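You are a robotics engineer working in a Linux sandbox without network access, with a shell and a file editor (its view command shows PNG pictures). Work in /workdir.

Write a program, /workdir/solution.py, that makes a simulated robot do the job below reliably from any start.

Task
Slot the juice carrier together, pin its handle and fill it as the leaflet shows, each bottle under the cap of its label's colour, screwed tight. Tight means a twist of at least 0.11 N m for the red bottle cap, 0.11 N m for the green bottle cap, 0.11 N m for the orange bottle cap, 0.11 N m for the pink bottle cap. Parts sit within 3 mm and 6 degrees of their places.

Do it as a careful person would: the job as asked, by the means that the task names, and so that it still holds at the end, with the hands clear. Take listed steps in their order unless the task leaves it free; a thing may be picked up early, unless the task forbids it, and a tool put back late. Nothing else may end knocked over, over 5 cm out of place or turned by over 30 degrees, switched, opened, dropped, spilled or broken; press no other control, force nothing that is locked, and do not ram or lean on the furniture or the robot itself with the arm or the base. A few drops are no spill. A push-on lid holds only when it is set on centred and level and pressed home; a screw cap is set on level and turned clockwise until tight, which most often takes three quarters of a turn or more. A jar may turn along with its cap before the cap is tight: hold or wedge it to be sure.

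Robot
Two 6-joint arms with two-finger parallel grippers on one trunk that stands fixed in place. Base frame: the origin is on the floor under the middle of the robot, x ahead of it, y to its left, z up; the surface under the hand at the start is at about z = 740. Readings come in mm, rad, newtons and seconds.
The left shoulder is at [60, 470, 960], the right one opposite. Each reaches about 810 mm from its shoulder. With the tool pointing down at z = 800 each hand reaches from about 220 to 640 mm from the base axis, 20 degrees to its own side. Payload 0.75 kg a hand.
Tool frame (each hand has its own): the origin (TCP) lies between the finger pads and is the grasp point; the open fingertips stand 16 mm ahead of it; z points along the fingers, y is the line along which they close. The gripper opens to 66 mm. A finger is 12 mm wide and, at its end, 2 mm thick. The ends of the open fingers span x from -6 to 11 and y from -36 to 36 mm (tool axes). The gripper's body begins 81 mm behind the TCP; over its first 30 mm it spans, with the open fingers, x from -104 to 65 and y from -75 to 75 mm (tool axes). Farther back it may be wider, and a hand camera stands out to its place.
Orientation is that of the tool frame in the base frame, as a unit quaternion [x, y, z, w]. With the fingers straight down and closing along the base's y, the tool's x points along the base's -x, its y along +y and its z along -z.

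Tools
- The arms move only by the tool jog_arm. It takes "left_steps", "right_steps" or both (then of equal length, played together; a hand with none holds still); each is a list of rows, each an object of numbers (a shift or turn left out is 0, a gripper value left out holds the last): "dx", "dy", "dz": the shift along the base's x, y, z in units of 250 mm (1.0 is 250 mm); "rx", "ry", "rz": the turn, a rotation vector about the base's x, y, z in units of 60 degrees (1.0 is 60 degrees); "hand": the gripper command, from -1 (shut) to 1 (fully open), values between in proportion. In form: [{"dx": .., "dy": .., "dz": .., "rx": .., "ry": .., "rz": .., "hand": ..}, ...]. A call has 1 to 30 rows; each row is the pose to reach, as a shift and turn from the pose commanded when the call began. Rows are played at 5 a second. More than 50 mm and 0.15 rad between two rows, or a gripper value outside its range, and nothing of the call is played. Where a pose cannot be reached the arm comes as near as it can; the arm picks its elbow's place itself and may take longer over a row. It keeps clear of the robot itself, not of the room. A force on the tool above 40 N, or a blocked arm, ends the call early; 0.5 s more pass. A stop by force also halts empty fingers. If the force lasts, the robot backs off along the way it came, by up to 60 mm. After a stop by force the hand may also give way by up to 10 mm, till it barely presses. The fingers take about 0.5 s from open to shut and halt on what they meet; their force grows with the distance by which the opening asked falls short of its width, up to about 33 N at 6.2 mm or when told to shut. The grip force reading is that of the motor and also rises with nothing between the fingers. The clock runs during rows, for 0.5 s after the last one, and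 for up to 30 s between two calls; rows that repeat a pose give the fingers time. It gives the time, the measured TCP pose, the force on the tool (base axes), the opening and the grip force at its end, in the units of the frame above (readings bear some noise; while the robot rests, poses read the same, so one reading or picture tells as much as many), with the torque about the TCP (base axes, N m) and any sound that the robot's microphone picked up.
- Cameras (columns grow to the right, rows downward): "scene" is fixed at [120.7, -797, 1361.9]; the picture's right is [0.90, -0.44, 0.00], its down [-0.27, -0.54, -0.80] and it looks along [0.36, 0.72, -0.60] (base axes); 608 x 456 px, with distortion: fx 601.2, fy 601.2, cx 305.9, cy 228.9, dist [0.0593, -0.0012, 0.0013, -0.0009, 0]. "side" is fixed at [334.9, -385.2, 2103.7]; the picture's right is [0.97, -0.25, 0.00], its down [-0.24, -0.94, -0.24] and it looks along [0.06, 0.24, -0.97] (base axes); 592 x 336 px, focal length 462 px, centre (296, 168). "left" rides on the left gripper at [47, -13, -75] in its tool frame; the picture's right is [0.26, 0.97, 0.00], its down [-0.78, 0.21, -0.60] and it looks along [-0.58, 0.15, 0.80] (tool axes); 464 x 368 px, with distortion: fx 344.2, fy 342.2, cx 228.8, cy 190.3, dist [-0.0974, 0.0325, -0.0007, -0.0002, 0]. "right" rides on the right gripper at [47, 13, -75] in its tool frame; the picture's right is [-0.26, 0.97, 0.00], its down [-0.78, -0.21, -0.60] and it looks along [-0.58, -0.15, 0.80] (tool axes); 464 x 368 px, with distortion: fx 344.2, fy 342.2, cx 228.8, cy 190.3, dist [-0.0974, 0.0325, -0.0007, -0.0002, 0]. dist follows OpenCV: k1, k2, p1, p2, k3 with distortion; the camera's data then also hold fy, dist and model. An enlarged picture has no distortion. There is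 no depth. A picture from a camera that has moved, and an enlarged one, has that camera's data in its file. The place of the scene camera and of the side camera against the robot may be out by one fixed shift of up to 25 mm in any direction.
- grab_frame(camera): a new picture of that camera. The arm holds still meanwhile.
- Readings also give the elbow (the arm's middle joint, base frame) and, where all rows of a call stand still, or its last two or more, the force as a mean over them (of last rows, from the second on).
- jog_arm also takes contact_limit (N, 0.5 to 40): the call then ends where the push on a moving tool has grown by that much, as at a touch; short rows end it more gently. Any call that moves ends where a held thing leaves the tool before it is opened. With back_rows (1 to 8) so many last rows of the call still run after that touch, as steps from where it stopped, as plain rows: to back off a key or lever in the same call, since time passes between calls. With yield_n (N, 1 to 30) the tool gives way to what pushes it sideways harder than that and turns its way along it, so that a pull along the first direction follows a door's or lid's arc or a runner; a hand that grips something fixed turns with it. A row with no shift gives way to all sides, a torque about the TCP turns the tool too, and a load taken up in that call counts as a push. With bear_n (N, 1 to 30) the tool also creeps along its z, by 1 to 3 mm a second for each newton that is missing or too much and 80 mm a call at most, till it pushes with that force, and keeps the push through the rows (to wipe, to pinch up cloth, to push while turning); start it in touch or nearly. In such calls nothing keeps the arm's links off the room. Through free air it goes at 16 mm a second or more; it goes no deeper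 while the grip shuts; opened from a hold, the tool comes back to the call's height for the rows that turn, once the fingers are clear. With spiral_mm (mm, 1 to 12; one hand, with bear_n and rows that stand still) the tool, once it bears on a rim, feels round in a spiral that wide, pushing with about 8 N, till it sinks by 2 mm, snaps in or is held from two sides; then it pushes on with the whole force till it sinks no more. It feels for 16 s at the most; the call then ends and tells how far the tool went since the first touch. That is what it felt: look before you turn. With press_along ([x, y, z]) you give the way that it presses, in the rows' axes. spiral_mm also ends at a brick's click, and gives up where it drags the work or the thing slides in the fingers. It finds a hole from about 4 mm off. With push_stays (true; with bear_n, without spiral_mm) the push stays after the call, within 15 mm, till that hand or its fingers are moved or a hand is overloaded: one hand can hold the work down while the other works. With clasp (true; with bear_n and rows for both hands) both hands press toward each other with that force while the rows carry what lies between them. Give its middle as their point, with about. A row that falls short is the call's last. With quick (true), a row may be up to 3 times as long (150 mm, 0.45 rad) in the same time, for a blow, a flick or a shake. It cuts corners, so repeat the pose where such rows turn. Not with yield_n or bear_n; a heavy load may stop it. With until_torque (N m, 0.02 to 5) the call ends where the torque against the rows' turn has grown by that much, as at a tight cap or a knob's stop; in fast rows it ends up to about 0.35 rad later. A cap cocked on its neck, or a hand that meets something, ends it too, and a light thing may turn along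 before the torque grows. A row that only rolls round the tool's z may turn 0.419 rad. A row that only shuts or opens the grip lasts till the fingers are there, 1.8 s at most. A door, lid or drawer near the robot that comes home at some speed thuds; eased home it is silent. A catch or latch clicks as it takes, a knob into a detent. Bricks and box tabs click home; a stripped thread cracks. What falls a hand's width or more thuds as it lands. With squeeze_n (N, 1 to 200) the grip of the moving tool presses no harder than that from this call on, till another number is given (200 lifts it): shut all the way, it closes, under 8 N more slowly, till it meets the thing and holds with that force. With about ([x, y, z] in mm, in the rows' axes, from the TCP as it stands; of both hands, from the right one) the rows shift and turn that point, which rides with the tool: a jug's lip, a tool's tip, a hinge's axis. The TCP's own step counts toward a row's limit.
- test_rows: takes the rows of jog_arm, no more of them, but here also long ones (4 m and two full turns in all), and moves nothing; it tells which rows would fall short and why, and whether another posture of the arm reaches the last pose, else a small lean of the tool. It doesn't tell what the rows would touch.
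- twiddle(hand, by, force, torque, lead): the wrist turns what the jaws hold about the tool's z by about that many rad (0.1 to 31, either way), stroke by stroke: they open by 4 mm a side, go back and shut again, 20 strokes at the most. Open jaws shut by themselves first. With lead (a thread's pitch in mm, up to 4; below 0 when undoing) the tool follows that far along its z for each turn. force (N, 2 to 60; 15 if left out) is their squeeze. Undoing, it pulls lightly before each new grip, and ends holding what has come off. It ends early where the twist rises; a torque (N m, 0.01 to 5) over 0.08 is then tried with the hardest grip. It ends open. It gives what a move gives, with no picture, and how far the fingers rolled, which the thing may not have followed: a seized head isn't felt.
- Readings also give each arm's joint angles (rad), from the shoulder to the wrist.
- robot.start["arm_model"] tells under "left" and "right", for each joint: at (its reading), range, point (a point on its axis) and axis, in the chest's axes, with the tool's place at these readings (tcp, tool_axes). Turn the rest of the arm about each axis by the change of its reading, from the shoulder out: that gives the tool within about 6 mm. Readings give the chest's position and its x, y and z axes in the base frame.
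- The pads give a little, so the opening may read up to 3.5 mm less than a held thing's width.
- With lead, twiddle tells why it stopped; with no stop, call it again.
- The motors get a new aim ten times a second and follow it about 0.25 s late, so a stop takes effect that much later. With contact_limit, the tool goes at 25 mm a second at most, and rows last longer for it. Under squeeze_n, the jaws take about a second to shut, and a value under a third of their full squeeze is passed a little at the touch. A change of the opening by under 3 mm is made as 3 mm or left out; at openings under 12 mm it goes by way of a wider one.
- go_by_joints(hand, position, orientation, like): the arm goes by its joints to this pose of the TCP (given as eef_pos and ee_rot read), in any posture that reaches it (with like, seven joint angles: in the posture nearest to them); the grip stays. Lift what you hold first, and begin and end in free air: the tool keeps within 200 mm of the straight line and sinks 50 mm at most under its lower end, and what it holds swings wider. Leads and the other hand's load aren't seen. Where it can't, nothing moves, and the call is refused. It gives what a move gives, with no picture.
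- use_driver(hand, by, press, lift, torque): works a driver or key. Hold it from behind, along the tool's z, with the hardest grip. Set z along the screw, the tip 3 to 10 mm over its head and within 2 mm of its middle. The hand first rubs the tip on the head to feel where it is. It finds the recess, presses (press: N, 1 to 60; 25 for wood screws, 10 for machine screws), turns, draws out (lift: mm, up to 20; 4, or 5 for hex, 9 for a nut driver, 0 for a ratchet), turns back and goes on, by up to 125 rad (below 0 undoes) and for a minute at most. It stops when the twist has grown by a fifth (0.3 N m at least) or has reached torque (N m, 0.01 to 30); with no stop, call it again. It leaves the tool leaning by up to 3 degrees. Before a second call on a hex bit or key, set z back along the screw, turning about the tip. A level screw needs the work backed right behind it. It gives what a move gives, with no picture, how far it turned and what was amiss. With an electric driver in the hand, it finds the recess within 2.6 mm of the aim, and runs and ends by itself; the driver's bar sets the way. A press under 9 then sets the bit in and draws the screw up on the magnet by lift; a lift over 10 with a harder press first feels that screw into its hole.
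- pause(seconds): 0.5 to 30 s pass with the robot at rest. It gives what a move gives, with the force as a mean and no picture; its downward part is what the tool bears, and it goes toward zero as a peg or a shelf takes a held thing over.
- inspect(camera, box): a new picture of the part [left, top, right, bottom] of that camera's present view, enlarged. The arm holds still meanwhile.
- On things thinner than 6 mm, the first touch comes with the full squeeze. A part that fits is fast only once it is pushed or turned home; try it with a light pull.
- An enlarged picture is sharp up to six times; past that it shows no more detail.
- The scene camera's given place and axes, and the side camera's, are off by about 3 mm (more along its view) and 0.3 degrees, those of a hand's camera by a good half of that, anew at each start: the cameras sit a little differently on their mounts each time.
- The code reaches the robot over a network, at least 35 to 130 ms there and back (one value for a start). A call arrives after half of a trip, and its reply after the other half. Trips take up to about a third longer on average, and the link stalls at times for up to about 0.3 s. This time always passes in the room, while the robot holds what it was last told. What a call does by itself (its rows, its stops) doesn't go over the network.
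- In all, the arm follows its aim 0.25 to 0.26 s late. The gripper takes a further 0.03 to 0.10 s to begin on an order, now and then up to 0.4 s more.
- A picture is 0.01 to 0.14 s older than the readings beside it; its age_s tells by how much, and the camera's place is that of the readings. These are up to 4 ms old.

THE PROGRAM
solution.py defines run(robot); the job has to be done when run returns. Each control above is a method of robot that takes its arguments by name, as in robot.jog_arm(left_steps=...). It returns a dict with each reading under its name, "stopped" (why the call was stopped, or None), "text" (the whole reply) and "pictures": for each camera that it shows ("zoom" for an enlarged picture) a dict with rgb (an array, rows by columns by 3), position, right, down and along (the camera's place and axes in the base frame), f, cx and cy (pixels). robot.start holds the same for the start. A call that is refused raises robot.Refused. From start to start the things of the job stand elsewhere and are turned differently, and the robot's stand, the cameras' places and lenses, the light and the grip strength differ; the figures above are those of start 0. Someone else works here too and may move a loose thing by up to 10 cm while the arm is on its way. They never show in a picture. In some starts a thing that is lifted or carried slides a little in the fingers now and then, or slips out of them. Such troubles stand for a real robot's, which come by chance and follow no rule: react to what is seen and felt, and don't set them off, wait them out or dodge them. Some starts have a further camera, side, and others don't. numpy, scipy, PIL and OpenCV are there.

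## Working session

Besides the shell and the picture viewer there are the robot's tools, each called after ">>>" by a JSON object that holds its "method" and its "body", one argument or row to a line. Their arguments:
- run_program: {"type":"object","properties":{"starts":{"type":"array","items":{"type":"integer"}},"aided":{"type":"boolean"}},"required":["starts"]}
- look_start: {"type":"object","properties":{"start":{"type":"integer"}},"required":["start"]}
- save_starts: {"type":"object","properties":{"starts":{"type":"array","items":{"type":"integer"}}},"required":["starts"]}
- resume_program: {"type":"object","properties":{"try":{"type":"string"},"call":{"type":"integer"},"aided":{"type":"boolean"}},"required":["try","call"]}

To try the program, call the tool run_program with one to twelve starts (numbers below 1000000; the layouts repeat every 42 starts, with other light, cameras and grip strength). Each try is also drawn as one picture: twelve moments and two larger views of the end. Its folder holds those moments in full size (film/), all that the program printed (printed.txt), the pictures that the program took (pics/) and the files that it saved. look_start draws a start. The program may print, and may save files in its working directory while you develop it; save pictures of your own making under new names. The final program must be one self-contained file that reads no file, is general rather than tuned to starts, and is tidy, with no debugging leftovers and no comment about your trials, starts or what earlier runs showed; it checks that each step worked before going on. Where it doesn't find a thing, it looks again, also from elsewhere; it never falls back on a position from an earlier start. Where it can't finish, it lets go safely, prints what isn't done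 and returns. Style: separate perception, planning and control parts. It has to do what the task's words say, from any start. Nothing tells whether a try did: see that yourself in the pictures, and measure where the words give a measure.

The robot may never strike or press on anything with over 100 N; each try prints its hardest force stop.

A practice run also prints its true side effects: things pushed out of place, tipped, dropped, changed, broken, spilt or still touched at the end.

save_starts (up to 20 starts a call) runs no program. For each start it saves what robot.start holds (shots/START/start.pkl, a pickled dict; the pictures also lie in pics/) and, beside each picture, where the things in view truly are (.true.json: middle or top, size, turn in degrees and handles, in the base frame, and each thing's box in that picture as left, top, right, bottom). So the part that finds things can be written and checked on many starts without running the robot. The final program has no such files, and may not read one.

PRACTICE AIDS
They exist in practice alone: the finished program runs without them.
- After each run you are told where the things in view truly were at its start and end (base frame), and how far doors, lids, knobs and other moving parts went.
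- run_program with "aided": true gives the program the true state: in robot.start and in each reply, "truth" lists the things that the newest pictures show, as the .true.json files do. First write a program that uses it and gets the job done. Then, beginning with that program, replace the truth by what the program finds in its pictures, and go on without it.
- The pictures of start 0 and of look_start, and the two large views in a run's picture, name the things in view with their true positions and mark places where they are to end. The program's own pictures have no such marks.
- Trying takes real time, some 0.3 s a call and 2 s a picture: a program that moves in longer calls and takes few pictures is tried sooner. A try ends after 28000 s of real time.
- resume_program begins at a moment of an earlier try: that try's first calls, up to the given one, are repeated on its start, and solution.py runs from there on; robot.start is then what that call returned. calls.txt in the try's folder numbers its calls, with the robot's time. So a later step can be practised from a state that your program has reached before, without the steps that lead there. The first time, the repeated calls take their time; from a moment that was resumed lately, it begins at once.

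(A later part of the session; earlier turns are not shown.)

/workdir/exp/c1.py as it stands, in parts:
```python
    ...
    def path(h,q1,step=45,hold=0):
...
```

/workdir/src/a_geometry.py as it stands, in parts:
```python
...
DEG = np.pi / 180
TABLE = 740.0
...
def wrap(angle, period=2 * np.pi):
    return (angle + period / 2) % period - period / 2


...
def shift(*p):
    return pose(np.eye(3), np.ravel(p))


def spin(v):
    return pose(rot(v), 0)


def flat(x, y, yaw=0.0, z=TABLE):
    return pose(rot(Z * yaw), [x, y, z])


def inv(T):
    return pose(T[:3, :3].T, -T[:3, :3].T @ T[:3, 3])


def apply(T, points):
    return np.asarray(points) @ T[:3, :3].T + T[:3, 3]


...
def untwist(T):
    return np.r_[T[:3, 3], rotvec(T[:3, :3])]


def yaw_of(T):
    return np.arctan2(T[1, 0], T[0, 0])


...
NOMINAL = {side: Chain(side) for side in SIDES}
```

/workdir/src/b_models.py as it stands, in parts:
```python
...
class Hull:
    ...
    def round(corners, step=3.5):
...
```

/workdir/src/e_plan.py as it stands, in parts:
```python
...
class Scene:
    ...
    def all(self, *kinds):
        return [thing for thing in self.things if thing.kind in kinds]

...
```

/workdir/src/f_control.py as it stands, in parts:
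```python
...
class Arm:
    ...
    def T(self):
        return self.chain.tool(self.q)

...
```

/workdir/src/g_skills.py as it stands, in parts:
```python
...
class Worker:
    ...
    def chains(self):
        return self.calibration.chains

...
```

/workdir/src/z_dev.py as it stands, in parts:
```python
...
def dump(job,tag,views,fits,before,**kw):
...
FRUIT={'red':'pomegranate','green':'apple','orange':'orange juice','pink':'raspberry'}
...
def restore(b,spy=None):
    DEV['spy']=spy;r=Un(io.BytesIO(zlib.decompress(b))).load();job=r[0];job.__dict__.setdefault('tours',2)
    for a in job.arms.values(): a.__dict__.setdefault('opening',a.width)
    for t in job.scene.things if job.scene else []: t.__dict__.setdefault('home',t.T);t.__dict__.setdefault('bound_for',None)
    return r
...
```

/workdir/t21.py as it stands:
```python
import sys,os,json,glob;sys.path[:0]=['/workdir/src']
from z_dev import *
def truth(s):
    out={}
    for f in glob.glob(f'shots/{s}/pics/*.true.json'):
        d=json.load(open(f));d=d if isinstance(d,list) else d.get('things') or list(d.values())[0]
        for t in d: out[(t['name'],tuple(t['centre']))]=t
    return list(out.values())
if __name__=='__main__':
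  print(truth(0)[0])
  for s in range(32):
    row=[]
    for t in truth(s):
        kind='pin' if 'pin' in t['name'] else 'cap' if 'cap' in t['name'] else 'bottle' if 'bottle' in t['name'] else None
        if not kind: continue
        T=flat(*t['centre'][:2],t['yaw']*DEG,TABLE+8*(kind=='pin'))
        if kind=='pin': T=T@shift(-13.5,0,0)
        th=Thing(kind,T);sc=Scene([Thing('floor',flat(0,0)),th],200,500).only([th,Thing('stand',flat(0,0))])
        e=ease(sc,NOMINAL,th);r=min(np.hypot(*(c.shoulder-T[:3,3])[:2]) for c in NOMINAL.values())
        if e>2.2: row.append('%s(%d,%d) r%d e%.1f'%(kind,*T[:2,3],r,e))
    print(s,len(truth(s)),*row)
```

>>> {"method": "run_program", "body": {
  "starts": [19,20,22,23,25,26,29,30],
  "aided": true
}}

```text
start 19: the program ran to its end; ended at 90 s after 60 calls; force stops 0; side effects: none; picture: runs/033_start19/film.png
truly, at the start (base frame, mm): carrier floor middle [438.0, 30.0, 762.0], turned -85.0 degrees; cross board middle [264.0, 277.0, 775.0], turned -83.0 degrees; cross board middle [298.0, 281.0, 775.0], turned -83.0 degrees; cross board middle [332.0, 285.0, 775.0], turned -83.0 degrees; side board middle [366.0, 289.0, 770.0], turned -83.0 degrees; side board middle [399.0, 293.0, 770.0], turned -83.0 degrees; handle board middle [433.0, 298.0, 814.0], turned -83.0 degrees; locking pin middle [293.0, -53.0, 748.0], turned -60.0 degrees; locking pin middle [268.0, -248.0, 748.0], turned -48.0 degrees; pomegranate juice bottle middle [462.0, -140.0, 788.0], turned 58.0 degrees; apple juice bottle middle [566.0, 95.0, 788.0], turned 128.0 degrees; orange juice bottle middle [580.0, -43.0, 788.0], turned -180.0 degrees; raspberry juice bottle middle [562.0, -205.0, 788.0], turned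 88.0 degrees; red bottle cap middle [587.0, -314.0, 747.0], turned -102.0 degrees; green bottle cap middle [318.0, -121.0, 747.0], turned -141.0 degrees; orange bottle cap middle [303.0, 20.0, 747.0], turned 75.0 degrees
truly, at the end (base frame, mm): carrier floor middle [438.0, 30.0, 762.0], turned -85.0 degrees; cross board middle [264.0, 277.0, 775.0], turned -83.0 degrees; cross board middle [298.0, 281.0, 775.0], turned -83.0 degrees; cross board middle [332.0, 285.0, 775.0], turned -83.0 degrees; side board middle [366.0, 289.0, 770.0], turned -83.0 degrees; side board middle [399.0, 293.0, 770.0], turned -83.0 degrees; handle board middle [433.0, 298.0, 814.0], turned -83.0 degrees; locking pin middle [293.0, -53.0, 748.0], turned -60.0 degrees; locking pin middle [268.0, -248.0, 748.0], turned -48.0 degrees; pomegranate juice bottle middle [462.0, -140.0, 788.0], turned 58.0 degrees; apple juice bottle middle [566.0, 95.0, 788.0], turned 128.0 degrees; orange juice bottle middle [580.0, -43.0, 788.0], turned -180.0 degrees; raspberry juice bottle middle [562.0, -205.0, 788.0], turned 88.0 degrees; red bottle cap middle [587.0, -314.0, 747.0], turned -102.0 degrees; green bottle cap middle [318.0, -121.0, 747.0], turned -141.0 degrees; orange bottle cap middle [303.0, 20.0, 747.0], turned 75.0 degrees
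== end call 60 t 90.2 real 109

start 20: the program ran to its end; ended at 89 s after 59 calls; force stops 0; side effects: none; picture: runs/033_start20/film.png
truly, at the start (base frame, mm): carrier floor middle [505.0, 49.0, 762.0], turned -91.0 degrees; cross board middle [358.0, 296.0, 775.0], turned -93.0 degrees; cross board middle [391.0, 294.0, 775.0], turned -93.0 degrees; cross board middle [425.0, 292.0, 775.0], turned -93.0 degrees; side board middle [459.0, 290.0, 770.0], turned -93.0 degrees; side board middle [493.0, 288.0, 770.0], turned -93.0 degrees; handle board middle [527.0, 286.0, 814.0], turned -93.0 degrees; locking pin middle [331.0, 113.0, 748.0], turned -61.0 degrees; locking pin middle [625.0, -51.0, 748.0], turned -178.0 degrees; pomegranate juice bottle middle [403.0, -136.0, 788.0], turned -129.0 degrees; apple juice bottle middle [308.0, 18.0, 788.0], turned -49.0 degrees; orange juice bottle middle [364.0, -205.0, 788.0], turned -87.0 degrees; raspberry juice bottle middle [618.0, 173.0, 788.0], turned -165.0 degrees; red bottle cap middle [510.0, -208.0, 747.0], turned -96.0 degrees; green bottle cap middle [625.0, 15.0, 747.0], turned -131.0 degrees; orange bottle cap middle [590.0, -274.0, 747.0], turned -22.0 degrees
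truly, at the end (base frame, mm): carrier floor middle [505.0, 49.0, 762.0], turned -91.0 degrees; cross board middle [358.0, 296.0, 775.0], turned -93.0 degrees; cross board middle [391.0, 294.0, 775.0], turned -93.0 degrees; cross board middle [425.0, 292.0, 775.0], turned -93.0 degrees; side board middle [459.0, 290.0, 770.0], turned -93.0 degrees; side board middle [493.0, 288.0, 770.0], turned -93.0 degrees; handle board middle [527.0, 286.0, 814.0], turned -93.0 degrees; locking pin middle [331.0, 113.0, 748.0], turned -61.0 degrees; locking pin middle [625.0, -51.0, 748.0], turned -178.0 degrees; pomegranate juice bottle middle [403.0, -136.0, 788.0], turned -129.0 degrees; apple juice bottle middle [308.0, 18.0, 788.0], turned -49.0 degrees; orange juice bottle middle [364.0, -205.0, 788.0], turned -87.0 degrees; raspberry juice bottle middle [618.0, 173.0, 788.0], turned -165.0 degrees; red bottle cap middle [510.0, -208.0, 747.0], turned -96.0 degrees; green bottle cap middle [625.0, 15.0, 747.0], turned -131.0 degrees; orange bottle cap middle [590.0, -274.0, 747.0], turned -22.0 degrees
== end call 59 t 88.7 real 109

start 22: the program ran to its end; ended at 88 s after 60 calls; force stops 0; side effects: none; picture: runs/033_start22/film.png
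truly, at the start (base frame, mm): carrier floor middle [527.0, -26.0, 762.0], turned -92.0 degrees; cross board middle [316.0, 235.0, 775.0], turned -90.0 degrees; cross board middle [350.0, 235.0, 775.0], turned -90.0 degrees; cross board middle [384.0, 235.0, 775.0], turned -90.0 degrees; side board middle [418.0, 235.0, 770.0], turned -90.0 degrees; side board middle [452.0, 235.0, 770.0], turned -90.0 degrees; handle board middle [486.0, 236.0, 814.0], turned -90.0 degrees; locking pin middle [279.0, -82.0, 748.0], turned -71.0 degrees; locking pin middle [383.0, 0.0, 748.0], turned 92.0 degrees; pomegranate juice bottle middle [607.0, -349.0, 788.0], turned 57.0 degrees; apple juice bottle middle [440.0, -231.0, 788.0], turned -170.0 degrees; orange juice bottle middle [334.0, -189.0, 788.0], turned -177.0 degrees; raspberry juice bottle middle [353.0, -265.0, 788.0], turned -146.0 degrees; red bottle cap middle [319.0, 59.0, 747.0], turned 33.0 degrees; green bottle cap middle [284.0, -19.0, 747.0], turned 161.0 degrees; orange bottle cap middle [576.0, -198.0, 747.0], turned -65.0 degrees
truly, at the end (base frame, mm): carrier floor middle [527.0, -26.0, 762.0], turned -92.0 degrees; cross board middle [316.0, 235.0, 775.0], turned -90.0 degrees; cross board middle [350.0, 235.0, 775.0], turned -90.0 degrees; cross board middle [384.0, 235.0, 775.0], turned -90.0 degrees; side board middle [418.0, 235.0, 770.0], turned -90.0 degrees; side board middle [452.0, 235.0, 770.0], turned -90.0 degrees; handle board middle [486.0, 236.0, 814.0], turned -90.0 degrees; locking pin middle [279.0, -82.0, 748.0], turned -71.0 degrees; locking pin middle [383.0, 0.0, 748.0], turned 92.0 degrees; pomegranate juice bottle middle [607.0, -349.0, 788.0], turned 57.0 degrees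; apple juice bottle middle [440.0, -231.0, 788.0], turned -170.0 degrees; orange juice bottle middle [334.0, -189.0, 788.0], turned -177.0 degrees; raspberry juice bottle middle [353.0, -265.0, 788.0], turned -146.0 degrees; red bottle cap middle [319.0, 59.0, 747.0], turned 33.0 degrees; green bottle cap middle [284.0, -19.0, 747.0], turned 161.0 degrees; orange bottle cap middle [576.0, -198.0, 747.0], turned -65.0 degrees
== end call 60 t 87.3 real 105

start 23: the program ran to its end; ended at 88 s after 59 calls; force stops 0; side effects: none; picture: runs/033_start23/film.png
truly, at the start (base frame, mm): carrier floor middle [518.0, 14.0, 762.0], turned -177.0 degrees; cross board middle [463.0, 264.0, 775.0], turned -89.0 degrees; cross board middle [497.0, 265.0, 775.0], turned -89.0 degrees; cross board middle [531.0, 265.0, 775.0], turned -89.0 degrees; side board middle [565.0, 266.0, 770.0], turned -89.0 degrees; side board middle [599.0, 266.0, 770.0], turned -89.0 degrees; handle board middle [633.0, 266.0, 814.0], turned -89.0 degrees; locking pin middle [380.0, -72.0, 748.0], turned -25.0 degrees; locking pin middle [342.0, 107.0, 748.0], turned -32.0 degrees; pomegranate juice bottle middle [574.0, -167.0, 788.0], turned 128.0 degrees; apple juice bottle middle [492.0, -132.0, 788.0], turned 101.0 degrees; orange juice bottle middle [428.0, -156.0, 788.0], turned -123.0 degrees; raspberry juice bottle middle [558.0, -101.0, 788.0], turned 162.0 degrees; red bottle cap middle [391.0, 157.0, 747.0], turned 0.0 degrees; green bottle cap middle [361.0, -261.0, 747.0], turned 100.0 degrees; orange bottle cap middle [436.0, -271.0, 747.0], turned -32.0 degrees
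truly, at the end (base frame, mm): carrier floor middle [518.0, 14.0, 762.0], turned -177.0 degrees; cross board middle [463.0, 264.0, 775.0], turned -89.0 degrees; cross board middle [497.0, 265.0, 775.0], turned -89.0 degrees; cross board middle [531.0, 265.0, 775.0], turned -89.0 degrees; side board middle [565.0, 266.0, 770.0], turned -89.0 degrees; side board middle [599.0, 266.0, 770.0], turned -89.0 degrees; handle board middle [633.0, 266.0, 814.0], turned -89.0 degrees; locking pin middle [380.0, -72.0, 748.0], turned -25.0 degrees; locking pin middle [342.0, 107.0, 748.0], turned -32.0 degrees; pomegranate juice bottle middle [574.0, -167.0, 788.0], turned 128.0 degrees; apple juice bottle middle [492.0, -132.0, 788.0], turned 101.0 degrees; orange juice bottle middle [428.0, -156.0, 788.0], turned -123.0 degrees; raspberry juice bottle middle [558.0, -101.0, 788.0], turned 162.0 degrees; red bottle cap middle [391.0, 157.0, 747.0], turned 0.0 degrees; green bottle cap middle [361.0, -261.0, 747.0], turned 100.0 degrees; orange bottle cap middle [436.0, -271.0, 747.0], turned -32.0 degrees
== end call 59 t 87.6 real 110

start 25: the program ran to its end; ended at 85 s after 59 calls; force stops 0; side effects: none; picture: runs/033_start25/film.png
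truly, at the start (base frame, mm): carrier floor middle [450.0, 12.0, 762.0], turned -90.0 degrees; cross board middle [300.0, 242.0, 775.0], turned -91.0 degrees; cross board middle [334.0, 241.0, 775.0], turned -91.0 degrees; cross board middle [368.0, 241.0, 775.0], turned -91.0 degrees; side board middle [402.0, 241.0, 770.0], turned -91.0 degrees; side board middle [436.0, 240.0, 770.0], turned -91.0 degrees; handle board middle [470.0, 240.0, 814.0], turned -91.0 degrees; locking pin middle [276.0, -50.0, 748.0], turned -58.0 degrees; locking pin middle [321.0, 30.0, 748.0], turned 107.0 degrees; pomegranate juice bottle middle [417.0, -247.0, 788.0], turned -178.0 degrees; apple juice bottle middle [544.0, -250.0, 788.0], turned 177.0 degrees; orange juice bottle middle [575.0, -101.0, 788.0], turned -98.0 degrees; raspberry juice bottle middle [551.0, -324.0, 788.0], turned -142.0 degrees; red bottle cap middle [417.0, -148.0, 747.0], turned -127.0 degrees; green bottle cap middle [348.0, -205.0, 747.0], turned 152.0 degrees; orange bottle cap middle [483.0, -217.0, 747.0], turned 4.0 degrees
truly, at the end (base frame, mm): carrier floor middle [450.0, 12.0, 762.0], turned -90.0 degrees; cross board middle [300.0, 242.0, 775.0], turned -91.0 degrees; cross board middle [334.0, 241.0, 775.0], turned -91.0 degrees; cross board middle [368.0, 241.0, 775.0], turned -91.0 degrees; side board middle [402.0, 241.0, 770.0], turned -91.0 degrees; side board middle [436.0, 240.0, 770.0], turned -91.0 degrees; handle board middle [470.0, 240.0, 814.0], turned -91.0 degrees; locking pin middle [276.0, -50.0, 748.0], turned -58.0 degrees; locking pin middle [321.0, 30.0, 748.0], turned 107.0 degrees; pomegranate juice bottle middle [417.0, -247.0, 788.0], turned -178.0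 degrees; apple juice bottle middle [544.0, -250.0, 788.0], turned 177.0 degrees; orange juice bottle middle [575.0, -101.0, 788.0], turned -98.0 degrees; raspberry juice bottle middle [551.0, -324.0, 788.0], turned -142.0 degrees; red bottle cap middle [417.0, -148.0, 747.0], turned -127.0 degrees; green bottle cap middle [348.0, -205.0, 747.0], turned 152.0 degrees; orange bottle cap middle [483.0, -217.0, 747.0], turned 4.0 degrees
== end call 59 t 84.3 real 109

start 26: the program ran to its end; ended at 81 s after 59 calls; force stops 0; side effects: none; picture: runs/033_start26/film.png
truly, at the start (base frame, mm): carrier floor middle [505.0, -64.0, 762.0], turned -92.0 degrees; cross board middle [406.0, 183.0, 775.0], turned -90.0 degrees; cross board middle [440.0, 183.0, 775.0], turned -90.0 degrees; cross board middle [474.0, 183.0, 775.0], turned -90.0 degrees; side board middle [508.0, 184.0, 770.0], turned -90.0 degrees; side board middle [542.0, 184.0, 770.0], turned -90.0 degrees; handle board middle [576.0, 184.0, 814.0], turned -90.0 degrees; locking pin middle [323.0, -289.0, 748.0], turned -68.0 degrees; locking pin middle [325.0, 121.0, 748.0], turned 78.0 degrees; pomegranate juice bottle middle [352.0, -409.0, 788.0], turned -74.0 degrees; apple juice bottle middle [622.0, -178.0, 788.0], turned 12.0 degrees; orange juice bottle middle [616.0, -75.0, 788.0], turned -104.0 degrees; raspberry juice bottle middle [521.0, -250.0, 788.0], turned -167.0 degrees; red bottle cap middle [382.0, -36.0, 747.0], turned 113.0 degrees; green bottle cap middle [603.0, -317.0, 747.0], turned 105.0 degrees; orange bottle cap middle [386.0, -285.0, 747.0], turned 139.0 degrees
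truly, at the end (base frame, mm): carrier floor middle [505.0, -64.0, 762.0], turned -92.0 degrees; cross board middle [406.0, 183.0, 775.0], turned -90.0 degrees; cross board middle [440.0, 183.0, 775.0], turned -90.0 degrees; cross board middle [474.0, 183.0, 775.0], turned -90.0 degrees; side board middle [508.0, 184.0, 770.0], turned -90.0 degrees; side board middle [542.0, 184.0, 770.0], turned -90.0 degrees; handle board middle [576.0, 184.0, 814.0], turned -90.0 degrees; locking pin middle [323.0, -289.0, 748.0], turned -68.0 degrees; locking pin middle [325.0, 121.0, 748.0], turned 78.0 degrees; pomegranate juice bottle middle [352.0, -409.0, 788.0], turned -74.0 degrees; apple juice bottle middle [622.0, -178.0, 788.0], turned 12.0 degrees; orange juice bottle middle [616.0, -75.0, 788.0], turned -104.0 degrees; raspberry juice bottle middle [521.0, -250.0, 788.0], turned -167.0 degrees; red bottle cap middle [382.0, -36.0, 747.0], turned 113.0 degrees; green bottle cap middle [603.0, -317.0, 747.0], turned 105.0 degrees; orange bottle cap middle [386.0, -285.0, 747.0], turned 139.0 degrees
== end call 59 t 80.8 real 106

start 29: the program ran to its end; ended at 89 s after 59 calls; force stops 0; side effects: none; picture: runs/033_start29/film.png
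truly, at the start (base frame, mm): carrier floor middle [440.0, 5.0, 762.0], turned -90.0 degrees; cross board middle [322.0, 231.0, 775.0], turned -88.0 degrees; cross board middle [356.0, 232.0, 775.0], turned -88.0 degrees; cross board middle [390.0, 234.0, 775.0], turned -88.0 degrees; side board middle [424.0, 235.0, 770.0], turned -88.0 degrees; side board middle [458.0, 237.0, 770.0], turned -88.0 degrees; handle board middle [492.0, 238.0, 814.0], turned -88.0 degrees; locking pin middle [577.0, 46.0, 748.0], turned -177.0 degrees; locking pin middle [325.0, 32.0, 748.0], turned -60.0 degrees; pomegranate juice bottle middle [667.0, -178.0, 788.0], turned 86.0 degrees; apple juice bottle middle [297.0, -62.0, 788.0], turned -164.0 degrees; orange juice bottle middle [439.0, -157.0, 788.0], turned -107.0 degrees; raspberry juice bottle middle [567.0, 171.0, 788.0], turned 144.0 degrees; red bottle cap middle [329.0, -130.0, 747.0], turned -73.0 degrees; green bottle cap middle [258.0, -215.0, 747.0], turned 61.0 degrees; orange bottle cap middle [292.0, -294.0, 747.0], turned 88.0 degrees
truly, at the end (base frame, mm): carrier floor middle [440.0, 5.0, 762.0], turned -90.0 degrees; cross board middle [322.0, 231.0, 775.0], turned -88.0 degrees; cross board middle [356.0, 232.0, 775.0], turned -88.0 degrees; cross board middle [390.0, 234.0, 775.0], turned -88.0 degrees; side board middle [424.0, 235.0, 770.0], turned -88.0 degrees; side board middle [458.0, 237.0, 770.0], turned -88.0 degrees; handle board middle [492.0, 238.0, 814.0], turned -88.0 degrees; locking pin middle [577.0, 46.0, 748.0], turned -177.0 degrees; locking pin middle [325.0, 32.0, 748.0], turned -60.0 degrees; pomegranate juice bottle middle [667.0, -178.0, 788.0], turned 86.0 degrees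; apple juice bottle middle [297.0, -62.0, 788.0], turned -164.0 degrees; orange juice bottle middle [439.0, -157.0, 788.0], turned -107.0 degrees; raspberry juice bottle middle [567.0, 171.0, 788.0], turned 144.0 degrees; red bottle cap middle [329.0, -130.0, 747.0], turned -73.0 degrees; green bottle cap middle [258.0, -215.0, 747.0], turned 61.0 degrees; orange bottle cap middle [292.0, -294.0, 747.0], turned 88.0 degrees
== end call 59 t 89.2 real 110

start 30: the program ran to its end; ended at 84 s after 59 calls; force stops 0; side effects: none; picture: runs/033_start30/film.png
truly, at the start (base frame, mm): carrier floor middle [492.0, -55.0, 762.0], turned -88.0 degrees; cross board middle [362.0, 176.0, 775.0], turned -83.0 degrees; cross board middle [396.0, 180.0, 775.0], turned -83.0 degrees; cross board middle [430.0, 184.0, 775.0], turned -83.0 degrees; side board middle [463.0, 189.0, 770.0], turned -83.0 degrees; side board middle [497.0, 193.0, 770.0], turned -83.0 degrees; handle board middle [531.0, 197.0, 814.0], turned -83.0 degrees; locking pin middle [289.0, 91.0, 748.0], turned 7.0 degrees; locking pin middle [477.0, -204.0, 748.0], turned -76.0 degrees; pomegranate juice bottle middle [638.0, -99.0, 788.0], turned 17.0 degrees; apple juice bottle middle [349.0, 16.0, 788.0], turned 3.0 degrees; orange juice bottle middle [555.0, -256.0, 788.0], turned -44.0 degrees; raspberry juice bottle middle [389.0, -228.0, 788.0], turned -100.0 degrees; red bottle cap middle [468.0, -277.0, 747.0], turned -161.0 degrees; green bottle cap middle [316.0, -87.0, 747.0], turned -137.0 degrees; orange bottle cap middle [636.0, -344.0, 747.0], turned -125.0 degrees
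truly, at the end (base frame, mm): carrier floor middle [492.0, -55.0, 762.0], turned -88.0 degrees; cross board middle [362.0, 176.0, 775.0], turned -83.0 degrees; cross board middle [396.0, 180.0, 775.0], turned -83.0 degrees; cross board middle [430.0, 184.0, 775.0], turned -83.0 degrees; side board middle [463.0, 189.0, 770.0], turned -83.0 degrees; side board middle [497.0, 193.0, 770.0], turned -83.0 degrees; handle board middle [531.0, 197.0, 814.0], turned -83.0 degrees; locking pin middle [289.0, 91.0, 748.0], turned 7.0 degrees; locking pin middle [477.0, -204.0, 748.0], turned -76.0 degrees; pomegranate juice bottle middle [638.0, -99.0, 788.0], turned 17.0 degrees; apple juice bottle middle [349.0, 16.0, 788.0], turned 3.0 degrees; orange juice bottle middle [555.0, -256.0, 788.0], turned -44.0 degrees; raspberry juice bottle middle [389.0, -228.0, 788.0], turned -100.0 degrees; red bottle cap middle [468.0, -277.0, 747.0], turned -161.0 degrees; green bottle cap middle [316.0, -87.0, 747.0], turned -137.0 degrees; orange bottle cap middle [636.0, -344.0, 747.0], turned -125.0 degrees
== end call 59 t 83.7 real 106
```

>>> {"method": "run_program", "body": {
  "starts": [6,9,10,15,18],
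  "aided": true
}}

```text
start 6: the program ran to its end; ended at 95 s after 60 calls; force stops 0; side effects: none; picture: runs/034_start6/film.png
truly, at the start (base frame, mm): carrier floor middle [437.0, -43.0, 762.0], turned -87.0 degrees; cross board middle [315.0, 230.0, 775.0], turned -90.0 degrees; cross board middle [349.0, 230.0, 775.0], turned -90.0 degrees; cross board middle [383.0, 230.0, 775.0], turned -90.0 degrees; side board middle [417.0, 230.0, 770.0], turned -90.0 degrees; side board middle [451.0, 230.0, 770.0], turned -90.0 degrees; handle board middle [485.0, 229.0, 814.0], turned -90.0 degrees; locking pin middle [265.0, 80.0, 748.0], turned -106.0 degrees; locking pin middle [578.0, 190.0, 748.0], turned 2.0 degrees; pomegranate juice bottle middle [553.0, 7.0, 788.0], turned -121.0 degrees; apple juice bottle middle [267.0, 0.0, 788.0], turned 119.0 degrees; orange juice bottle middle [321.0, -222.0, 788.0], turned -77.0 degrees; raspberry juice bottle middle [471.0, -217.0, 788.0], turned 33.0 degrees; red bottle cap middle [624.0, -267.0, 747.0], turned -72.0 degrees; green bottle cap middle [644.0, -329.0, 747.0], turned -159.0 degrees; orange bottle cap middle [337.0, -285.0, 747.0], turned -130.0 degrees
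truly, at the end (base frame, mm): carrier floor middle [437.0, -43.0, 762.0], turned -87.0 degrees; cross board middle [315.0, 230.0, 775.0], turned -90.0 degrees; cross board middle [349.0, 230.0, 775.0], turned -90.0 degrees; cross board middle [383.0, 230.0, 775.0], turned -90.0 degrees; side board middle [417.0, 230.0, 770.0], turned -90.0 degrees; side board middle [451.0, 230.0, 770.0], turned -90.0 degrees; handle board middle [485.0, 229.0, 814.0], turned -90.0 degrees; locking pin middle [265.0, 80.0, 748.0], turned -106.0 degrees; locking pin middle [578.0, 190.0, 748.0], turned 2.0 degrees; pomegranate juice bottle middle [553.0, 7.0, 788.0], turned -121.0 degrees; apple juice bottle middle [267.0, 0.0, 788.0], turned 119.0 degrees; orange juice bottle middle [321.0, -222.0, 788.0], turned -77.0 degrees; raspberry juice bottle middle [471.0, -217.0, 788.0], turned 33.0 degrees; red bottle cap middle [624.0, -267.0, 747.0], turned -72.0 degrees; green bottle cap middle [644.0, -329.0, 747.0], turned -159.0 degrees; orange bottle cap middle [337.0, -285.0, 747.0], turned -130.0 degrees
== end call 60 t 94.9 real 102

start 9: the program ran to its end; ended at 91 s after 60 calls; force stops 0; side effects: none; picture: runs/034_start9/film.png
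truly, at the start (base frame, mm): carrier floor middle [492.0, -85.0, 762.0], turned -95.0 degrees; cross board middle [380.0, 181.0, 775.0], turned -89.0 degrees; cross board middle [414.0, 182.0, 775.0], turned -89.0 degrees; cross board middle [448.0, 182.0, 775.0], turned -89.0 degrees; side board middle [482.0, 183.0, 770.0], turned -89.0 degrees; side board middle [516.0, 184.0, 770.0], turned -89.0 degrees; handle board middle [550.0, 184.0, 814.0], turned -89.0 degrees; locking pin middle [443.0, -264.0, 748.0], turned -179.0 degrees; locking pin middle [625.0, 37.0, 748.0], turned -18.0 degrees; pomegranate juice bottle middle [726.0, -289.0, 788.0], turned 60.0 degrees; apple juice bottle middle [318.0, -55.0, 788.0], turned 152.0 degrees; orange juice bottle middle [344.0, -373.0, 788.0], turned 160.0 degrees; raspberry juice bottle middle [545.0, -282.0, 788.0], turned 139.0 degrees; red bottle cap middle [305.0, -163.0, 747.0], turned -169.0 degrees; green bottle cap middle [590.0, -353.0, 747.0], turned -45.0 degrees; orange bottle cap middle [364.0, -138.0, 747.0], turned 33.0 degrees
truly, at the end (base frame, mm): carrier floor middle [492.0, -85.0, 762.0], turned -95.0 degrees; cross board middle [380.0, 181.0, 775.0], turned -89.0 degrees; cross board middle [414.0, 182.0, 775.0], turned -89.0 degrees; cross board middle [448.0, 182.0, 775.0], turned -89.0 degrees; side board middle [482.0, 183.0, 770.0], turned -89.0 degrees; side board middle [516.0, 184.0, 770.0], turned -89.0 degrees; handle board middle [550.0, 184.0, 814.0], turned -89.0 degrees; locking pin middle [443.0, -264.0, 748.0], turned -179.0 degrees; locking pin middle [625.0, 37.0, 748.0], turned -18.0 degrees; pomegranate juice bottle middle [726.0, -289.0, 788.0], turned 60.0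 degrees; apple juice bottle middle [318.0, -55.0, 788.0], turned 152.0 degrees; orange juice bottle middle [344.0, -373.0, 788.0], turned 160.0 degrees; raspberry juice bottle middle [545.0, -282.0, 788.0], turned 139.0 degrees; red bottle cap middle [305.0, -163.0, 747.0], turned -169.0 degrees; green bottle cap middle [590.0, -353.0, 747.0], turned -45.0 degrees; orange bottle cap middle [364.0, -138.0, 747.0], turned 33.0 degrees
== end call 60 t 90.9 real 97

start 10: the program ran to its end; ended at 90 s after 60 calls; force stops 0; side effects: none; picture: runs/034_start10/film.png
truly, at the start (base frame, mm): carrier floor middle [446.0, 94.0, 762.0], turned -94.0 degrees; cross board middle [343.0, 343.0, 775.0], turned -95.0 degrees; cross board middle [377.0, 340.0, 775.0], turned -95.0 degrees; cross board middle [411.0, 337.0, 775.0], turned -95.0 degrees; side board middle [444.0, 334.0, 770.0], turned -95.0 degrees; side board middle [478.0, 331.0, 770.0], turned -95.0 degrees; handle board middle [512.0, 328.0, 814.0], turned -95.0 degrees; locking pin middle [572.0, 180.0, 748.0], turned 176.0 degrees; locking pin middle [278.0, 58.0, 748.0], turned -101.0 degrees; pomegranate juice bottle middle [311.0, -131.0, 788.0], turned -167.0 degrees; apple juice bottle middle [581.0, 84.0, 788.0], turned 83.0 degrees; orange juice bottle middle [510.0, -131.0, 788.0], turned 71.0 degrees; raspberry juice bottle middle [306.0, -57.0, 788.0], turned -45.0 degrees; red bottle cap middle [558.0, -41.0, 747.0], turned 32.0 degrees; green bottle cap middle [445.0, -92.0, 747.0], turned -113.0 degrees; orange bottle cap middle [426.0, -209.0, 747.0], turned -172.0 degrees
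truly, at the end (base frame, mm): carrier floor middle [446.0, 94.0, 762.0], turned -94.0 degrees; cross board middle [343.0, 343.0, 775.0], turned -95.0 degrees; cross board middle [377.0, 340.0, 775.0], turned -95.0 degrees; cross board middle [411.0, 337.0, 775.0], turned -95.0 degrees; side board middle [444.0, 334.0, 770.0], turned -95.0 degrees; side board middle [478.0, 331.0, 770.0], turned -95.0 degrees; handle board middle [512.0, 328.0, 814.0], turned -95.0 degrees; locking pin middle [572.0, 180.0, 748.0], turned 176.0 degrees; locking pin middle [278.0, 58.0, 748.0], turned -101.0 degrees; pomegranate juice bottle middle [311.0, -131.0, 788.0], turned -167.0 degrees; apple juice bottle middle [581.0, 84.0, 788.0], turned 83.0 degrees; orange juice bottle middle [510.0, -131.0, 788.0], turned 71.0 degrees; raspberry juice bottle middle [306.0, -57.0, 788.0], turned -45.0 degrees; red bottle cap middle [558.0, -41.0, 747.0], turned 32.0 degrees; green bottle cap middle [445.0, -92.0, 747.0], turned -113.0 degrees; orange bottle cap middle [426.0, -209.0, 747.0], turned -172.0 degrees
== end call 60 t 89.5 real 100

start 15: the program ran to its end; ended at 82 s after 60 calls; force stops 0; side effects: none; picture: runs/034_start15/film.png
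truly, at the start (base frame, mm): carrier floor middle [559.0, -1.0, 762.0], turned -86.0 degrees; cross board middle [440.0, 226.0, 775.0], turned -88.0 degrees; cross board middle [474.0, 227.0, 775.0], turned -88.0 degrees; cross board middle [508.0, 228.0, 775.0], turned -88.0 degrees; side board middle [542.0, 230.0, 770.0], turned -88.0 degrees; side board middle [576.0, 231.0, 770.0], turned -88.0 degrees; handle board middle [610.0, 232.0, 814.0], turned -88.0 degrees; locking pin middle [422.0, -116.0, 748.0], turned 63.0 degrees; locking pin middle [676.0, 107.0, 748.0], turned 115.0 degrees; pomegranate juice bottle middle [590.0, -293.0, 788.0], turned 86.0 degrees; apple juice bottle middle [713.0, -303.0, 788.0], turned 63.0 degrees; orange juice bottle middle [644.0, -178.0, 788.0], turned -7.0 degrees; raspberry juice bottle middle [374.0, -383.0, 788.0], turned 145.0 degrees; red bottle cap middle [528.0, -172.0, 747.0], turned 2.0 degrees; green bottle cap middle [425.0, -167.0, 747.0], turned -11.0 degrees; orange bottle cap middle [377.0, -225.0, 747.0], turned 72.0 degrees
truly, at the end (base frame, mm): carrier floor middle [559.0, -1.0, 762.0], turned -86.0 degrees; cross board middle [440.0, 226.0, 775.0], turned -88.0 degrees; cross board middle [474.0, 227.0, 775.0], turned -88.0 degrees; cross board middle [508.0, 228.0, 775.0], turned -88.0 degrees; side board middle [542.0, 230.0, 770.0], turned -88.0 degrees; side board middle [576.0, 231.0, 770.0], turned -88.0 degrees; handle board middle [610.0, 232.0, 814.0], turned -88.0 degrees; locking pin middle [422.0, -116.0, 748.0], turned 63.0 degrees; locking pin middle [676.0, 107.0, 748.0], turned 115.0 degrees; pomegranate juice bottle middle [590.0, -293.0, 788.0], turned 86.0 degrees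; apple juice bottle middle [713.0, -303.0, 788.0], turned 63.0 degrees; orange juice bottle middle [644.0, -178.0, 788.0], turned -7.0 degrees; raspberry juice bottle middle [374.0, -383.0, 788.0], turned 145.0 degrees; red bottle cap middle [528.0, -172.0, 747.0], turned 2.0 degrees; green bottle cap middle [425.0, -167.0, 747.0], turned -11.0 degrees; orange bottle cap middle [377.0, -225.0, 747.0], turned 72.0 degrees
== end call 60 t 81.5 real 89

start 18: the program ran to its end; ended at 80 s after 59 calls; force stops 0; side effects: none; picture: runs/034_start18/film.png
truly, at the start (base frame, mm): carrier floor middle [510.0, 68.0, 762.0], turned -93.0 degrees; cross board middle [367.0, 332.0, 775.0], turned -90.0 degrees; cross board middle [401.0, 332.0, 775.0], turned -90.0 degrees; cross board middle [435.0, 332.0, 775.0], turned -90.0 degrees; side board middle [469.0, 332.0, 770.0], turned -90.0 degrees; side board middle [503.0, 332.0, 770.0], turned -90.0 degrees; handle board middle [537.0, 333.0, 814.0], turned -90.0 degrees; locking pin middle [376.0, -133.0, 748.0], turned -5.0 degrees; locking pin middle [309.0, -181.0, 748.0], turned 14.0 degrees; pomegranate juice bottle middle [446.0, -119.0, 788.0], turned -80.0 degrees; apple juice bottle middle [342.0, 156.0, 788.0], turned 15.0 degrees; orange juice bottle middle [592.0, -97.0, 788.0], turned -5.0 degrees; raspberry juice bottle middle [586.0, -195.0, 788.0], turned -67.0 degrees; red bottle cap middle [338.0, -17.0, 747.0], turned -134.0 degrees; green bottle cap middle [383.0, 65.0, 747.0], turned -157.0 degrees; orange bottle cap middle [388.0, -73.0, 747.0], turned 78.0 degrees
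truly, at the end (base frame, mm): carrier floor middle [510.0, 68.0, 762.0], turned -93.0 degrees; cross board middle [367.0, 332.0, 775.0], turned -90.0 degrees; cross board middle [401.0, 332.0, 775.0], turned -90.0 degrees; cross board middle [435.0, 332.0, 775.0], turned -90.0 degrees; side board middle [469.0, 332.0, 770.0], turned -90.0 degrees; side board middle [503.0, 332.0, 770.0], turned -90.0 degrees; handle board middle [537.0, 333.0, 814.0], turned -90.0 degrees; locking pin middle [376.0, -133.0, 748.0], turned -5.0 degrees; locking pin middle [309.0, -181.0, 748.0], turned 14.0 degrees; pomegranate juice bottle middle [446.0, -119.0, 788.0], turned -80.0 degrees; apple juice bottle middle [342.0, 156.0, 788.0], turned 15.0 degrees; orange juice bottle middle [592.0, -97.0, 788.0], turned -5.0 degrees; raspberry juice bottle middle [586.0, -195.0, 788.0], turned -67.0 degrees; red bottle cap middle [338.0, -17.0, 747.0], turned -134.0 degrees; green bottle cap middle [383.0, 65.0, 747.0], turned -157.0 degrees; orange bottle cap middle [388.0, -73.0, 747.0], turned 78.0 degrees
== end call 59 t 79.4 real 87
```

```bash
cd /workdir; df -h /workdir | tail -1; du -sh runs; ls -d runs/03[2-4]*; grep -l TROUBLE runs/03[2-4]*/log.txt; grep -hE "^found|^label" runs/03[2-4]*/log.txt | awk '{ if ($1=="label") printf "%s | ", $2; else { for(i=2;i<=NF;i++) if ($i ~ /^[0-9]\.[0-9][0-9]$/) {if ($i<0.7) printf "%s%s:%s ", $2,$3,$i; break} } }'
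```

```text
/dev/vda        252G  5.4G   76G   7% /
3.9G	runs
runs/032_start10
runs/032_start12
runs/032_start13
runs/032_start15
runs/032_start16
runs/032_start18
runs/032_start6
runs/032_start7
runs/032_start9
runs/033_start19
runs/033_start20
runs/033_start22
runs/033_start23
runs/033_start25
runs/033_start26
runs/033_start29
runs/033_start30
runs/034_start10
runs/034_start15
runs/034_start18
runs/034_start6
runs/034_start9
redbottle:0.67 orangebottle:0.68 redbottle:0.68 -0.78 | orangebottle:0.69 -0.82 | orangebottle:0.69 0.91 | redbottle:0.67 greenbottle:0.69 orangebottle:0.68 orangecap:0.67 orangebottle:0.66 redbottle:0.66 greenbottle:0.68 -0.82 | redbottle:0.61 -0.78 | orangebottle:0.64 redbottle:0.69 -0.89 | orangebottle:0.65 -0.91 | orangebottle:0.63 redbottle:0.58 -0.84 | -0.77 | -0.91 | pinkbottle:0.69 -0.73 | -0.83 | redbottle:0.67 -0.85 | -0.93 | redbottle:0.67 greenbottle:0.67 -0.89 | -0.83 | orangebottle:0.67 -0.84 | 
```

```bash
cd /workdir && sed -n '/^class Calibration/,$p' src/c_vision.py | head -70; cat > t22.py <<'E'
from t21 import *
for f in sorted(glob.glob('runs/03[1-4]_*/ck01.bin')):
    s=int(f.split('start')[1].split('/')[0]);job=restore(open(f,'rb').read())[0];sc=job.scene
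    tr=truth(s);F=[t for t in tr if 'floor' in t['name']][0];errs=[]
    A=sc.carrier.T@inv(flat(*F['centre'][:2],F['yaw']*DEG));dy=wrap(yaw_of(A),np.pi);A=shift(sc.carrier.T[:3,3])@spin(Z*dy)@shift(-np.r_[F['centre'][:2],TABLE])
    for t in sc.things:
        name={'pin':'pin','cap':f'{t.colour} bottle cap','bottle':FRUIT.get(t.colour)}.get(t.kind)
        c=[x for x in tr if name and name in x['name']]
        if not c: continue
        p=apply(t.T,[13.5*(t.kind=='pin'),0,0]);errs.append(min(np.linalg.norm((apply(A,x['centre'])-p)[:2]) for x in c))
    print(s,'floor off',(sc.carrier.T[:2,3]-F['centre'][:2]).round(),'%.1f'%(dy/DEG),'max err %.1f'%max(errs),'strangers',len(sc.all('stranger')),'leaflet',len(sc.all('leaflet')),'table %d %d'%(sc.front,sc.left),'cams',list(job.eyes.wide))
    errors={h:np.r_[c.offsets,untwist(inv(NOMINAL[h].foot)@c.foot),untwist(inv(NOMINAL[h].mount)@c.mount)] for h,c in job.chains.items()}
    if not os.path.exists(f'old/world{s}.pkl'): pickle.dump({'things':[(t.kind,t.T,t.colour) for t in sc.things if t.kind!='stand'],'table':(sc.front,sc.left),'errors':errors},open(f'old/world{s}.pkl','wb'))
E
python t22.py; ls old/world* | wc -l
```

```text
class Calibration:
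    """Errors of the arms and true places of the cameras, found from sightings of the carrier's floor."""

    ARM_DOUBT = np.r_[.02, .008, .008, .045, .03, .045, spread([5, 5, 3], [.3, .3, .01]), spread(1.3, .2)]
    FIXED_DOUBT = spread(15, .35)

    def __init__(self):
        self.reset()

    def reset(self):
        self.errors = {side: np.zeros(18) for side in SIDES}
        self.chains = dict(NOMINAL)
        self.place, self.sightings = None, []       # the floor's x, y and yaw

    def forget(self, camera):
        self.sightings = [sighting for sighting in self.sightings if sighting[0] != camera]

    def camera_pose(self, camera, given, joints):
        """Where a camera truly is: a fixed one from its given pose, a hand's from the arm's joints."""
        if camera not in SIDES:
            return given @ twist(self.errors.setdefault(camera, np.zeros(6)))
        return self.chains[camera].tool(joints) @ self.chains[camera].mount

    def count(self, camera):
        return sum(sighting[0] == camera for sighting in self.sightings)

    def add(self, view, fit):
        """Notes a free fit of the floor."""
        noise = spread(.35, .12) if view.camera in SIDES else spread(.2, .05)
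        root = np.linalg.cholesky(np.linalg.inv(fit.covariance + np.diag(noise ** 2))).T
        self.sightings.append((view.camera, view.given, view.joints, inv(view.T) @ fit.T, root))

    def solve(self, rounds=4):
        """Robust least squares; returns how far each sighting is from agreeing, in sigmas."""
        cameras = list(self.errors)
        starts = dict(zip(cameras, np.cumsum([0] + [len(self.errors[c]) for c in cameras])))
        prior = np.concatenate([self.ARM_DOUBT if c in SIDES else self.FIXED_DOUBT for c in cameras])
        size = len(prior) + 3
        for _ in range(rounds):
            H, b, misses = np.eye(size) * 1e-5, np.zeros(size), []
            H[:len(prior), :len(prior)] += np.diag(prior ** -2)
            b[:len(prior)] = -np.concatenate([self.errors[c] for c in cameras]) / prior ** 2
            for camera, given, joints, seen, root in self.sightings:
                C, P = self.camera_pose(camera, given, joints), flat(*self.place)
                motions = motions_of(C, P[:3, 3])
                if camera in SIDES:
                    chain = self.chains[camera]
                    motions = np.vstack([chain.jacobian(joints, P[:3, 3]).T, motions_of(chain.foot, P[:3, 3]), motions])
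                J = np.zeros((size, 6))
                J[starts[camera]:][:len(motions)] = motions
                J[-3:] = -np.eye(6)[[0, 1, 5]]
                J = root @ (J.reshape(-1, 3) @ P[:3, :3]).reshape(size, 6).T
                miss = root @ untwist(inv(P) @ C @ seen)
                misses.append(np.linalg.norm(miss) / 6 ** .5)
                weight = 1 / (1 + (misses[-1] / 3) ** 2)
                H += weight * J.T @ J
                b -= weight * J.T @ miss
            change = np.linalg.solve(H, b)
            for c in cameras:
                self.errors[c] = self.errors[c] + change[starts[c]:][:len(self.errors[c])]
            self.chains.update({side: Chain(side, self.errors[side]) for side in SIDES})
            self.place = self.place + change[-3:]
        return np.array(misses)


def motions_of(frame, point):
    """How a point and its axes move under each of the six twists of a frame that carries it."""
    axes = frame[:3, :3].T
    return np.block([[axes, 0 * axes], [np.cross(axes, point - frame[:3, 3]), axes]])
1 floor off [-3. -0.] -0.3 max err 3.6 strangers 4 leaflet 1 table 252 418 cams ['scene', 'side']
2 floor off [-3.  1.] 0.0 max err 1.3 strangers 4 leaflet 1 table 251 470 cams ['scene', 'side']
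28 floor off [-1.  4.] 0.2 max err 1.3 strangers 4 leaflet 1 table 172 424 cams ['scene', 'side']
3 floor off [-4.  3.] 0.3 max err 1.5 strangers 4 leaflet 1 table 300 425 cams ['scene', 'side']
31 floor off [6. 4.] 0.1 max err 2.0 strangers 4 leaflet 1 table 258 274 cams ['scene', 'side']
5 floor off [-3. -1.] -0.3 max err 1.3 strangers 4 leaflet 1 table 203 319 cams ['scene', 'side']
12 floor off [-0.  1.] 0.1 max err 0.8 strangers 4 leaflet 1 table 205 371 cams ['scene', 'side']
13 floor off [1. 1.] -0.5 max err 3.4 strangers 4 leaflet 1 table 205 420 cams ['scene', 'side']
16 floor off [ 1. -2.] 0.2 max err 1.8 strangers 4 leaflet 1 table 256 366 cams ['scene', 'side']
7 floor off [3. 0.] 0.0 max err 1.0 strangers 4 leaflet 1 table 306 422 cams ['scene', 'side']
19 floor off [-3.  2.] -0.4 max err 3.4 strangers 4 leaflet 1 table 199 427 cams ['scene', 'side']
20 floor off [-2.  1.] -0.0 max err 1.5 strangers 4 leaflet 1 table 250 420 cams ['scene', 'side']
22 floor off [3. 1.] 0.1 max err 1.0 strangers 4 leaflet 1 table 208 375 cams ['scene', 'side']
23 floor off [ 3. -2.] -0.3 max err 1.9 strangers 4 leaflet 1 table 257 419 cams ['scene', 'side']
25 floor off [ 1. -0.] 0.2 max err 1.9 strangers 4 leaflet 1 table 204 372 cams ['scene', 'side']
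26 floor off [ 2. -2.] 0.0 max err 1.6 strangers 4 leaflet 1 table 255 317 cams ['scene', 'side']
29 floor off [-4.  3.] -0.0 max err 1.1 strangers 4 leaflet 1 table 202 373 cams ['scene', 'side']
30 floor off [ 3. -2.] 0.1 max err 1.5 strangers 4 leaflet 1 table 257 319 cams ['scene', 'side']
10 floor off [5. 2.] -0.0 max err 3.1 strangers 4 leaflet 1 table 211 473 cams ['scene', 'side']
15 floor off [ 3. -1.] -0.3 max err 1.9 strangers 4 leaflet 1 table 304 370 cams ['scene', 'side']
18 floor off [7. 2.] 0.7 max err 2.5 strangers 4 leaflet 1 table 259 472 cams ['scene', 'side']
6 floor off [ 0. -0.] -0.3 max err 2.7 strangers 4 leaflet 1 table 205 373 cams ['scene', 'side']
9 floor off [3. 0.] -0.2 max err 1.2 strangers 4 leaflet 1 table 256 323 cams ['scene', 'side']
32
```

```bash
cd /workdir && for s in $(seq 0 31); do ls shots/$s/pics | grep -q side || echo -n "noside $s "; done; echo; sed -n '/^class Eyes/,$p' src/f_control.py; grep -n "THICKNESS\|\.holds(\|leaning(\|\.lean\b\|approaches(" src/*.py | cut -c1-170
```

```text
class Eyes:
    """Takes pictures and works out where their cameras were and what of the robot they show."""

    def __init__(self, link, arms, calibration):
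        self.link, self.arms, self.calibration = link, arms, calibration
        self.wide = {camera: View(picture, camera) for camera, picture in link.readings['pictures'].items()
                     if camera in ('scene', 'side')}

    def posture(self):
        return {side: (arm.q, arm.width) for side, arm in self.arms.items()}

    def place(self, view):
        view.T = self.calibration.camera_pose(view.camera, view.given, view.joints)
        view.doubt = spread(0, 0) if view.camera in SIDES else spread(1.2, .05)
        view.blockers = []
        for side, (q, width) in view.posture.items():
            chain = self.calibration.chains[side]
            if side == view.camera:
                view.blockers += [finger.moved(chain.tool(q)).grown(1) for finger in fingers(width)]
            else:
                view.blockers += [hull.grown(1.5) for hull in arm_solids(chain, q, width)]
        return view

    def snap(self, camera, box=None):
        view = View(self.link.picture(camera, box), camera, self.arms[camera].q if camera in SIDES else None)
        view.posture = self.posture()
        if camera in self.wide:
            if box is None:
                self.wide[camera] = view
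            view.white = self.wide[camera].balance()
        return self.place(view)

    def overview(self):
        return [self.snap(camera) for camera in list(self.wide)]

    def close_ups(self, points, others=(), margin=12.0):
        """Enlarged pictures of points, from each fixed camera that sees a fair part of them."""
        views = []
        for camera, wide in self.wide.items():
            wide.posture = self.posture()
            if self.place(wide).sees(points, others).mean() > .15:
                pixels = wide.pixels(points)
                low, high = pixels.min(0), pixels.max(0)
                half = (high - low) / 2 + margin * wide.scale(points.mean(0))
                half = wide.size * np.clip((half / wide.size).max(), 1 / 12, .5)
                middle = np.clip((low + high) / 2, half, wide.size - half)
                views.append(self.snap(camera, [int(v) for v in np.r_[middle - half, middle + half]]))
        return views
src/e_plan.py:9:THICKNESS = {'cross': 6, 'side': 6, 'handle': 6, 'pin': 16, 'bottle': 26, 'cap': 30, 'floor': 2 * FORK_Y}
src/e_plan.py:183:def approaches(kind):
src/e_plan.py:185:    plain = [(THICKNESS[kind] + play, 0.0, cost) for play, cost in ((16, 0), (10, .15), (6, .4))]
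src/e_plan.py:190:def leaning(kind, angle):
src/e_plan.py:205:    costs = np.array([risk(chain, pick_path(frames @ leaning(thing.kind, lean) @ holds), width, fixed, loose).max(0)
src/e_plan.py:206:                      + extra for width, lean, extra in approaches(thing.kind)])
src/e_plan.py:222:    release = THICKNESS[thing.kind] + 6
src/e_plan.py:232:            carrying = risk(chain, path, THICKNESS[thing.kind], fixed, solids(loose))
src/e_plan.py:239:                opening, lean, _ = approaches(thing.kind)[ways[k, g]]
src/e_plan.py:240:                tool = thing.T @ turns[k] @ leaning(thing.kind, lean) @ holds[g]
src/e_plan.py:272:    costs[rows] += np.min([risk(chains[side], tools[rows], THICKNESS[thing.kind] + 10, fixed, loose).min(1)
src/e_plan.py:660:    costs = {side: risk(chain, tools, THICKNESS[thing.kind], scene.fixed([thing]), []).max(0).min()
src/f_control.py:84:        return abs(self.width - THICKNESS[kind] + 1) < 3.5
src/f_control.py:118:            if self.held and opening is None and not self.holds(self.held.kind):
src/g_skills.py:191:            return T @ plan.likeness @ leaning(thing.kind, lean) @ plan.grip
src/g_skills.py:193:        self.hover(arm, tool(thing.T, plan.lean) @ shift(0, 0, -APPROACH), plan.opening)
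src/g_skills.py:198:        self.close_in(arm, tool(seen, plan.lean))
src/g_skills.py:199:        if plan.lean and thing.kind in BOARDS:
src/g_skills.py:200:            arm.glide(tool(seen, plan.lean / 4), 5, opening=10)
src/g_skills.py:205:        if not arm.holds(thing.kind):
src/g_skills.py:298:        arm.grip(THICKNESS[arm.held.kind] + 6)
src/g_skills.py:384:        if not arm.holds('cap'):
```

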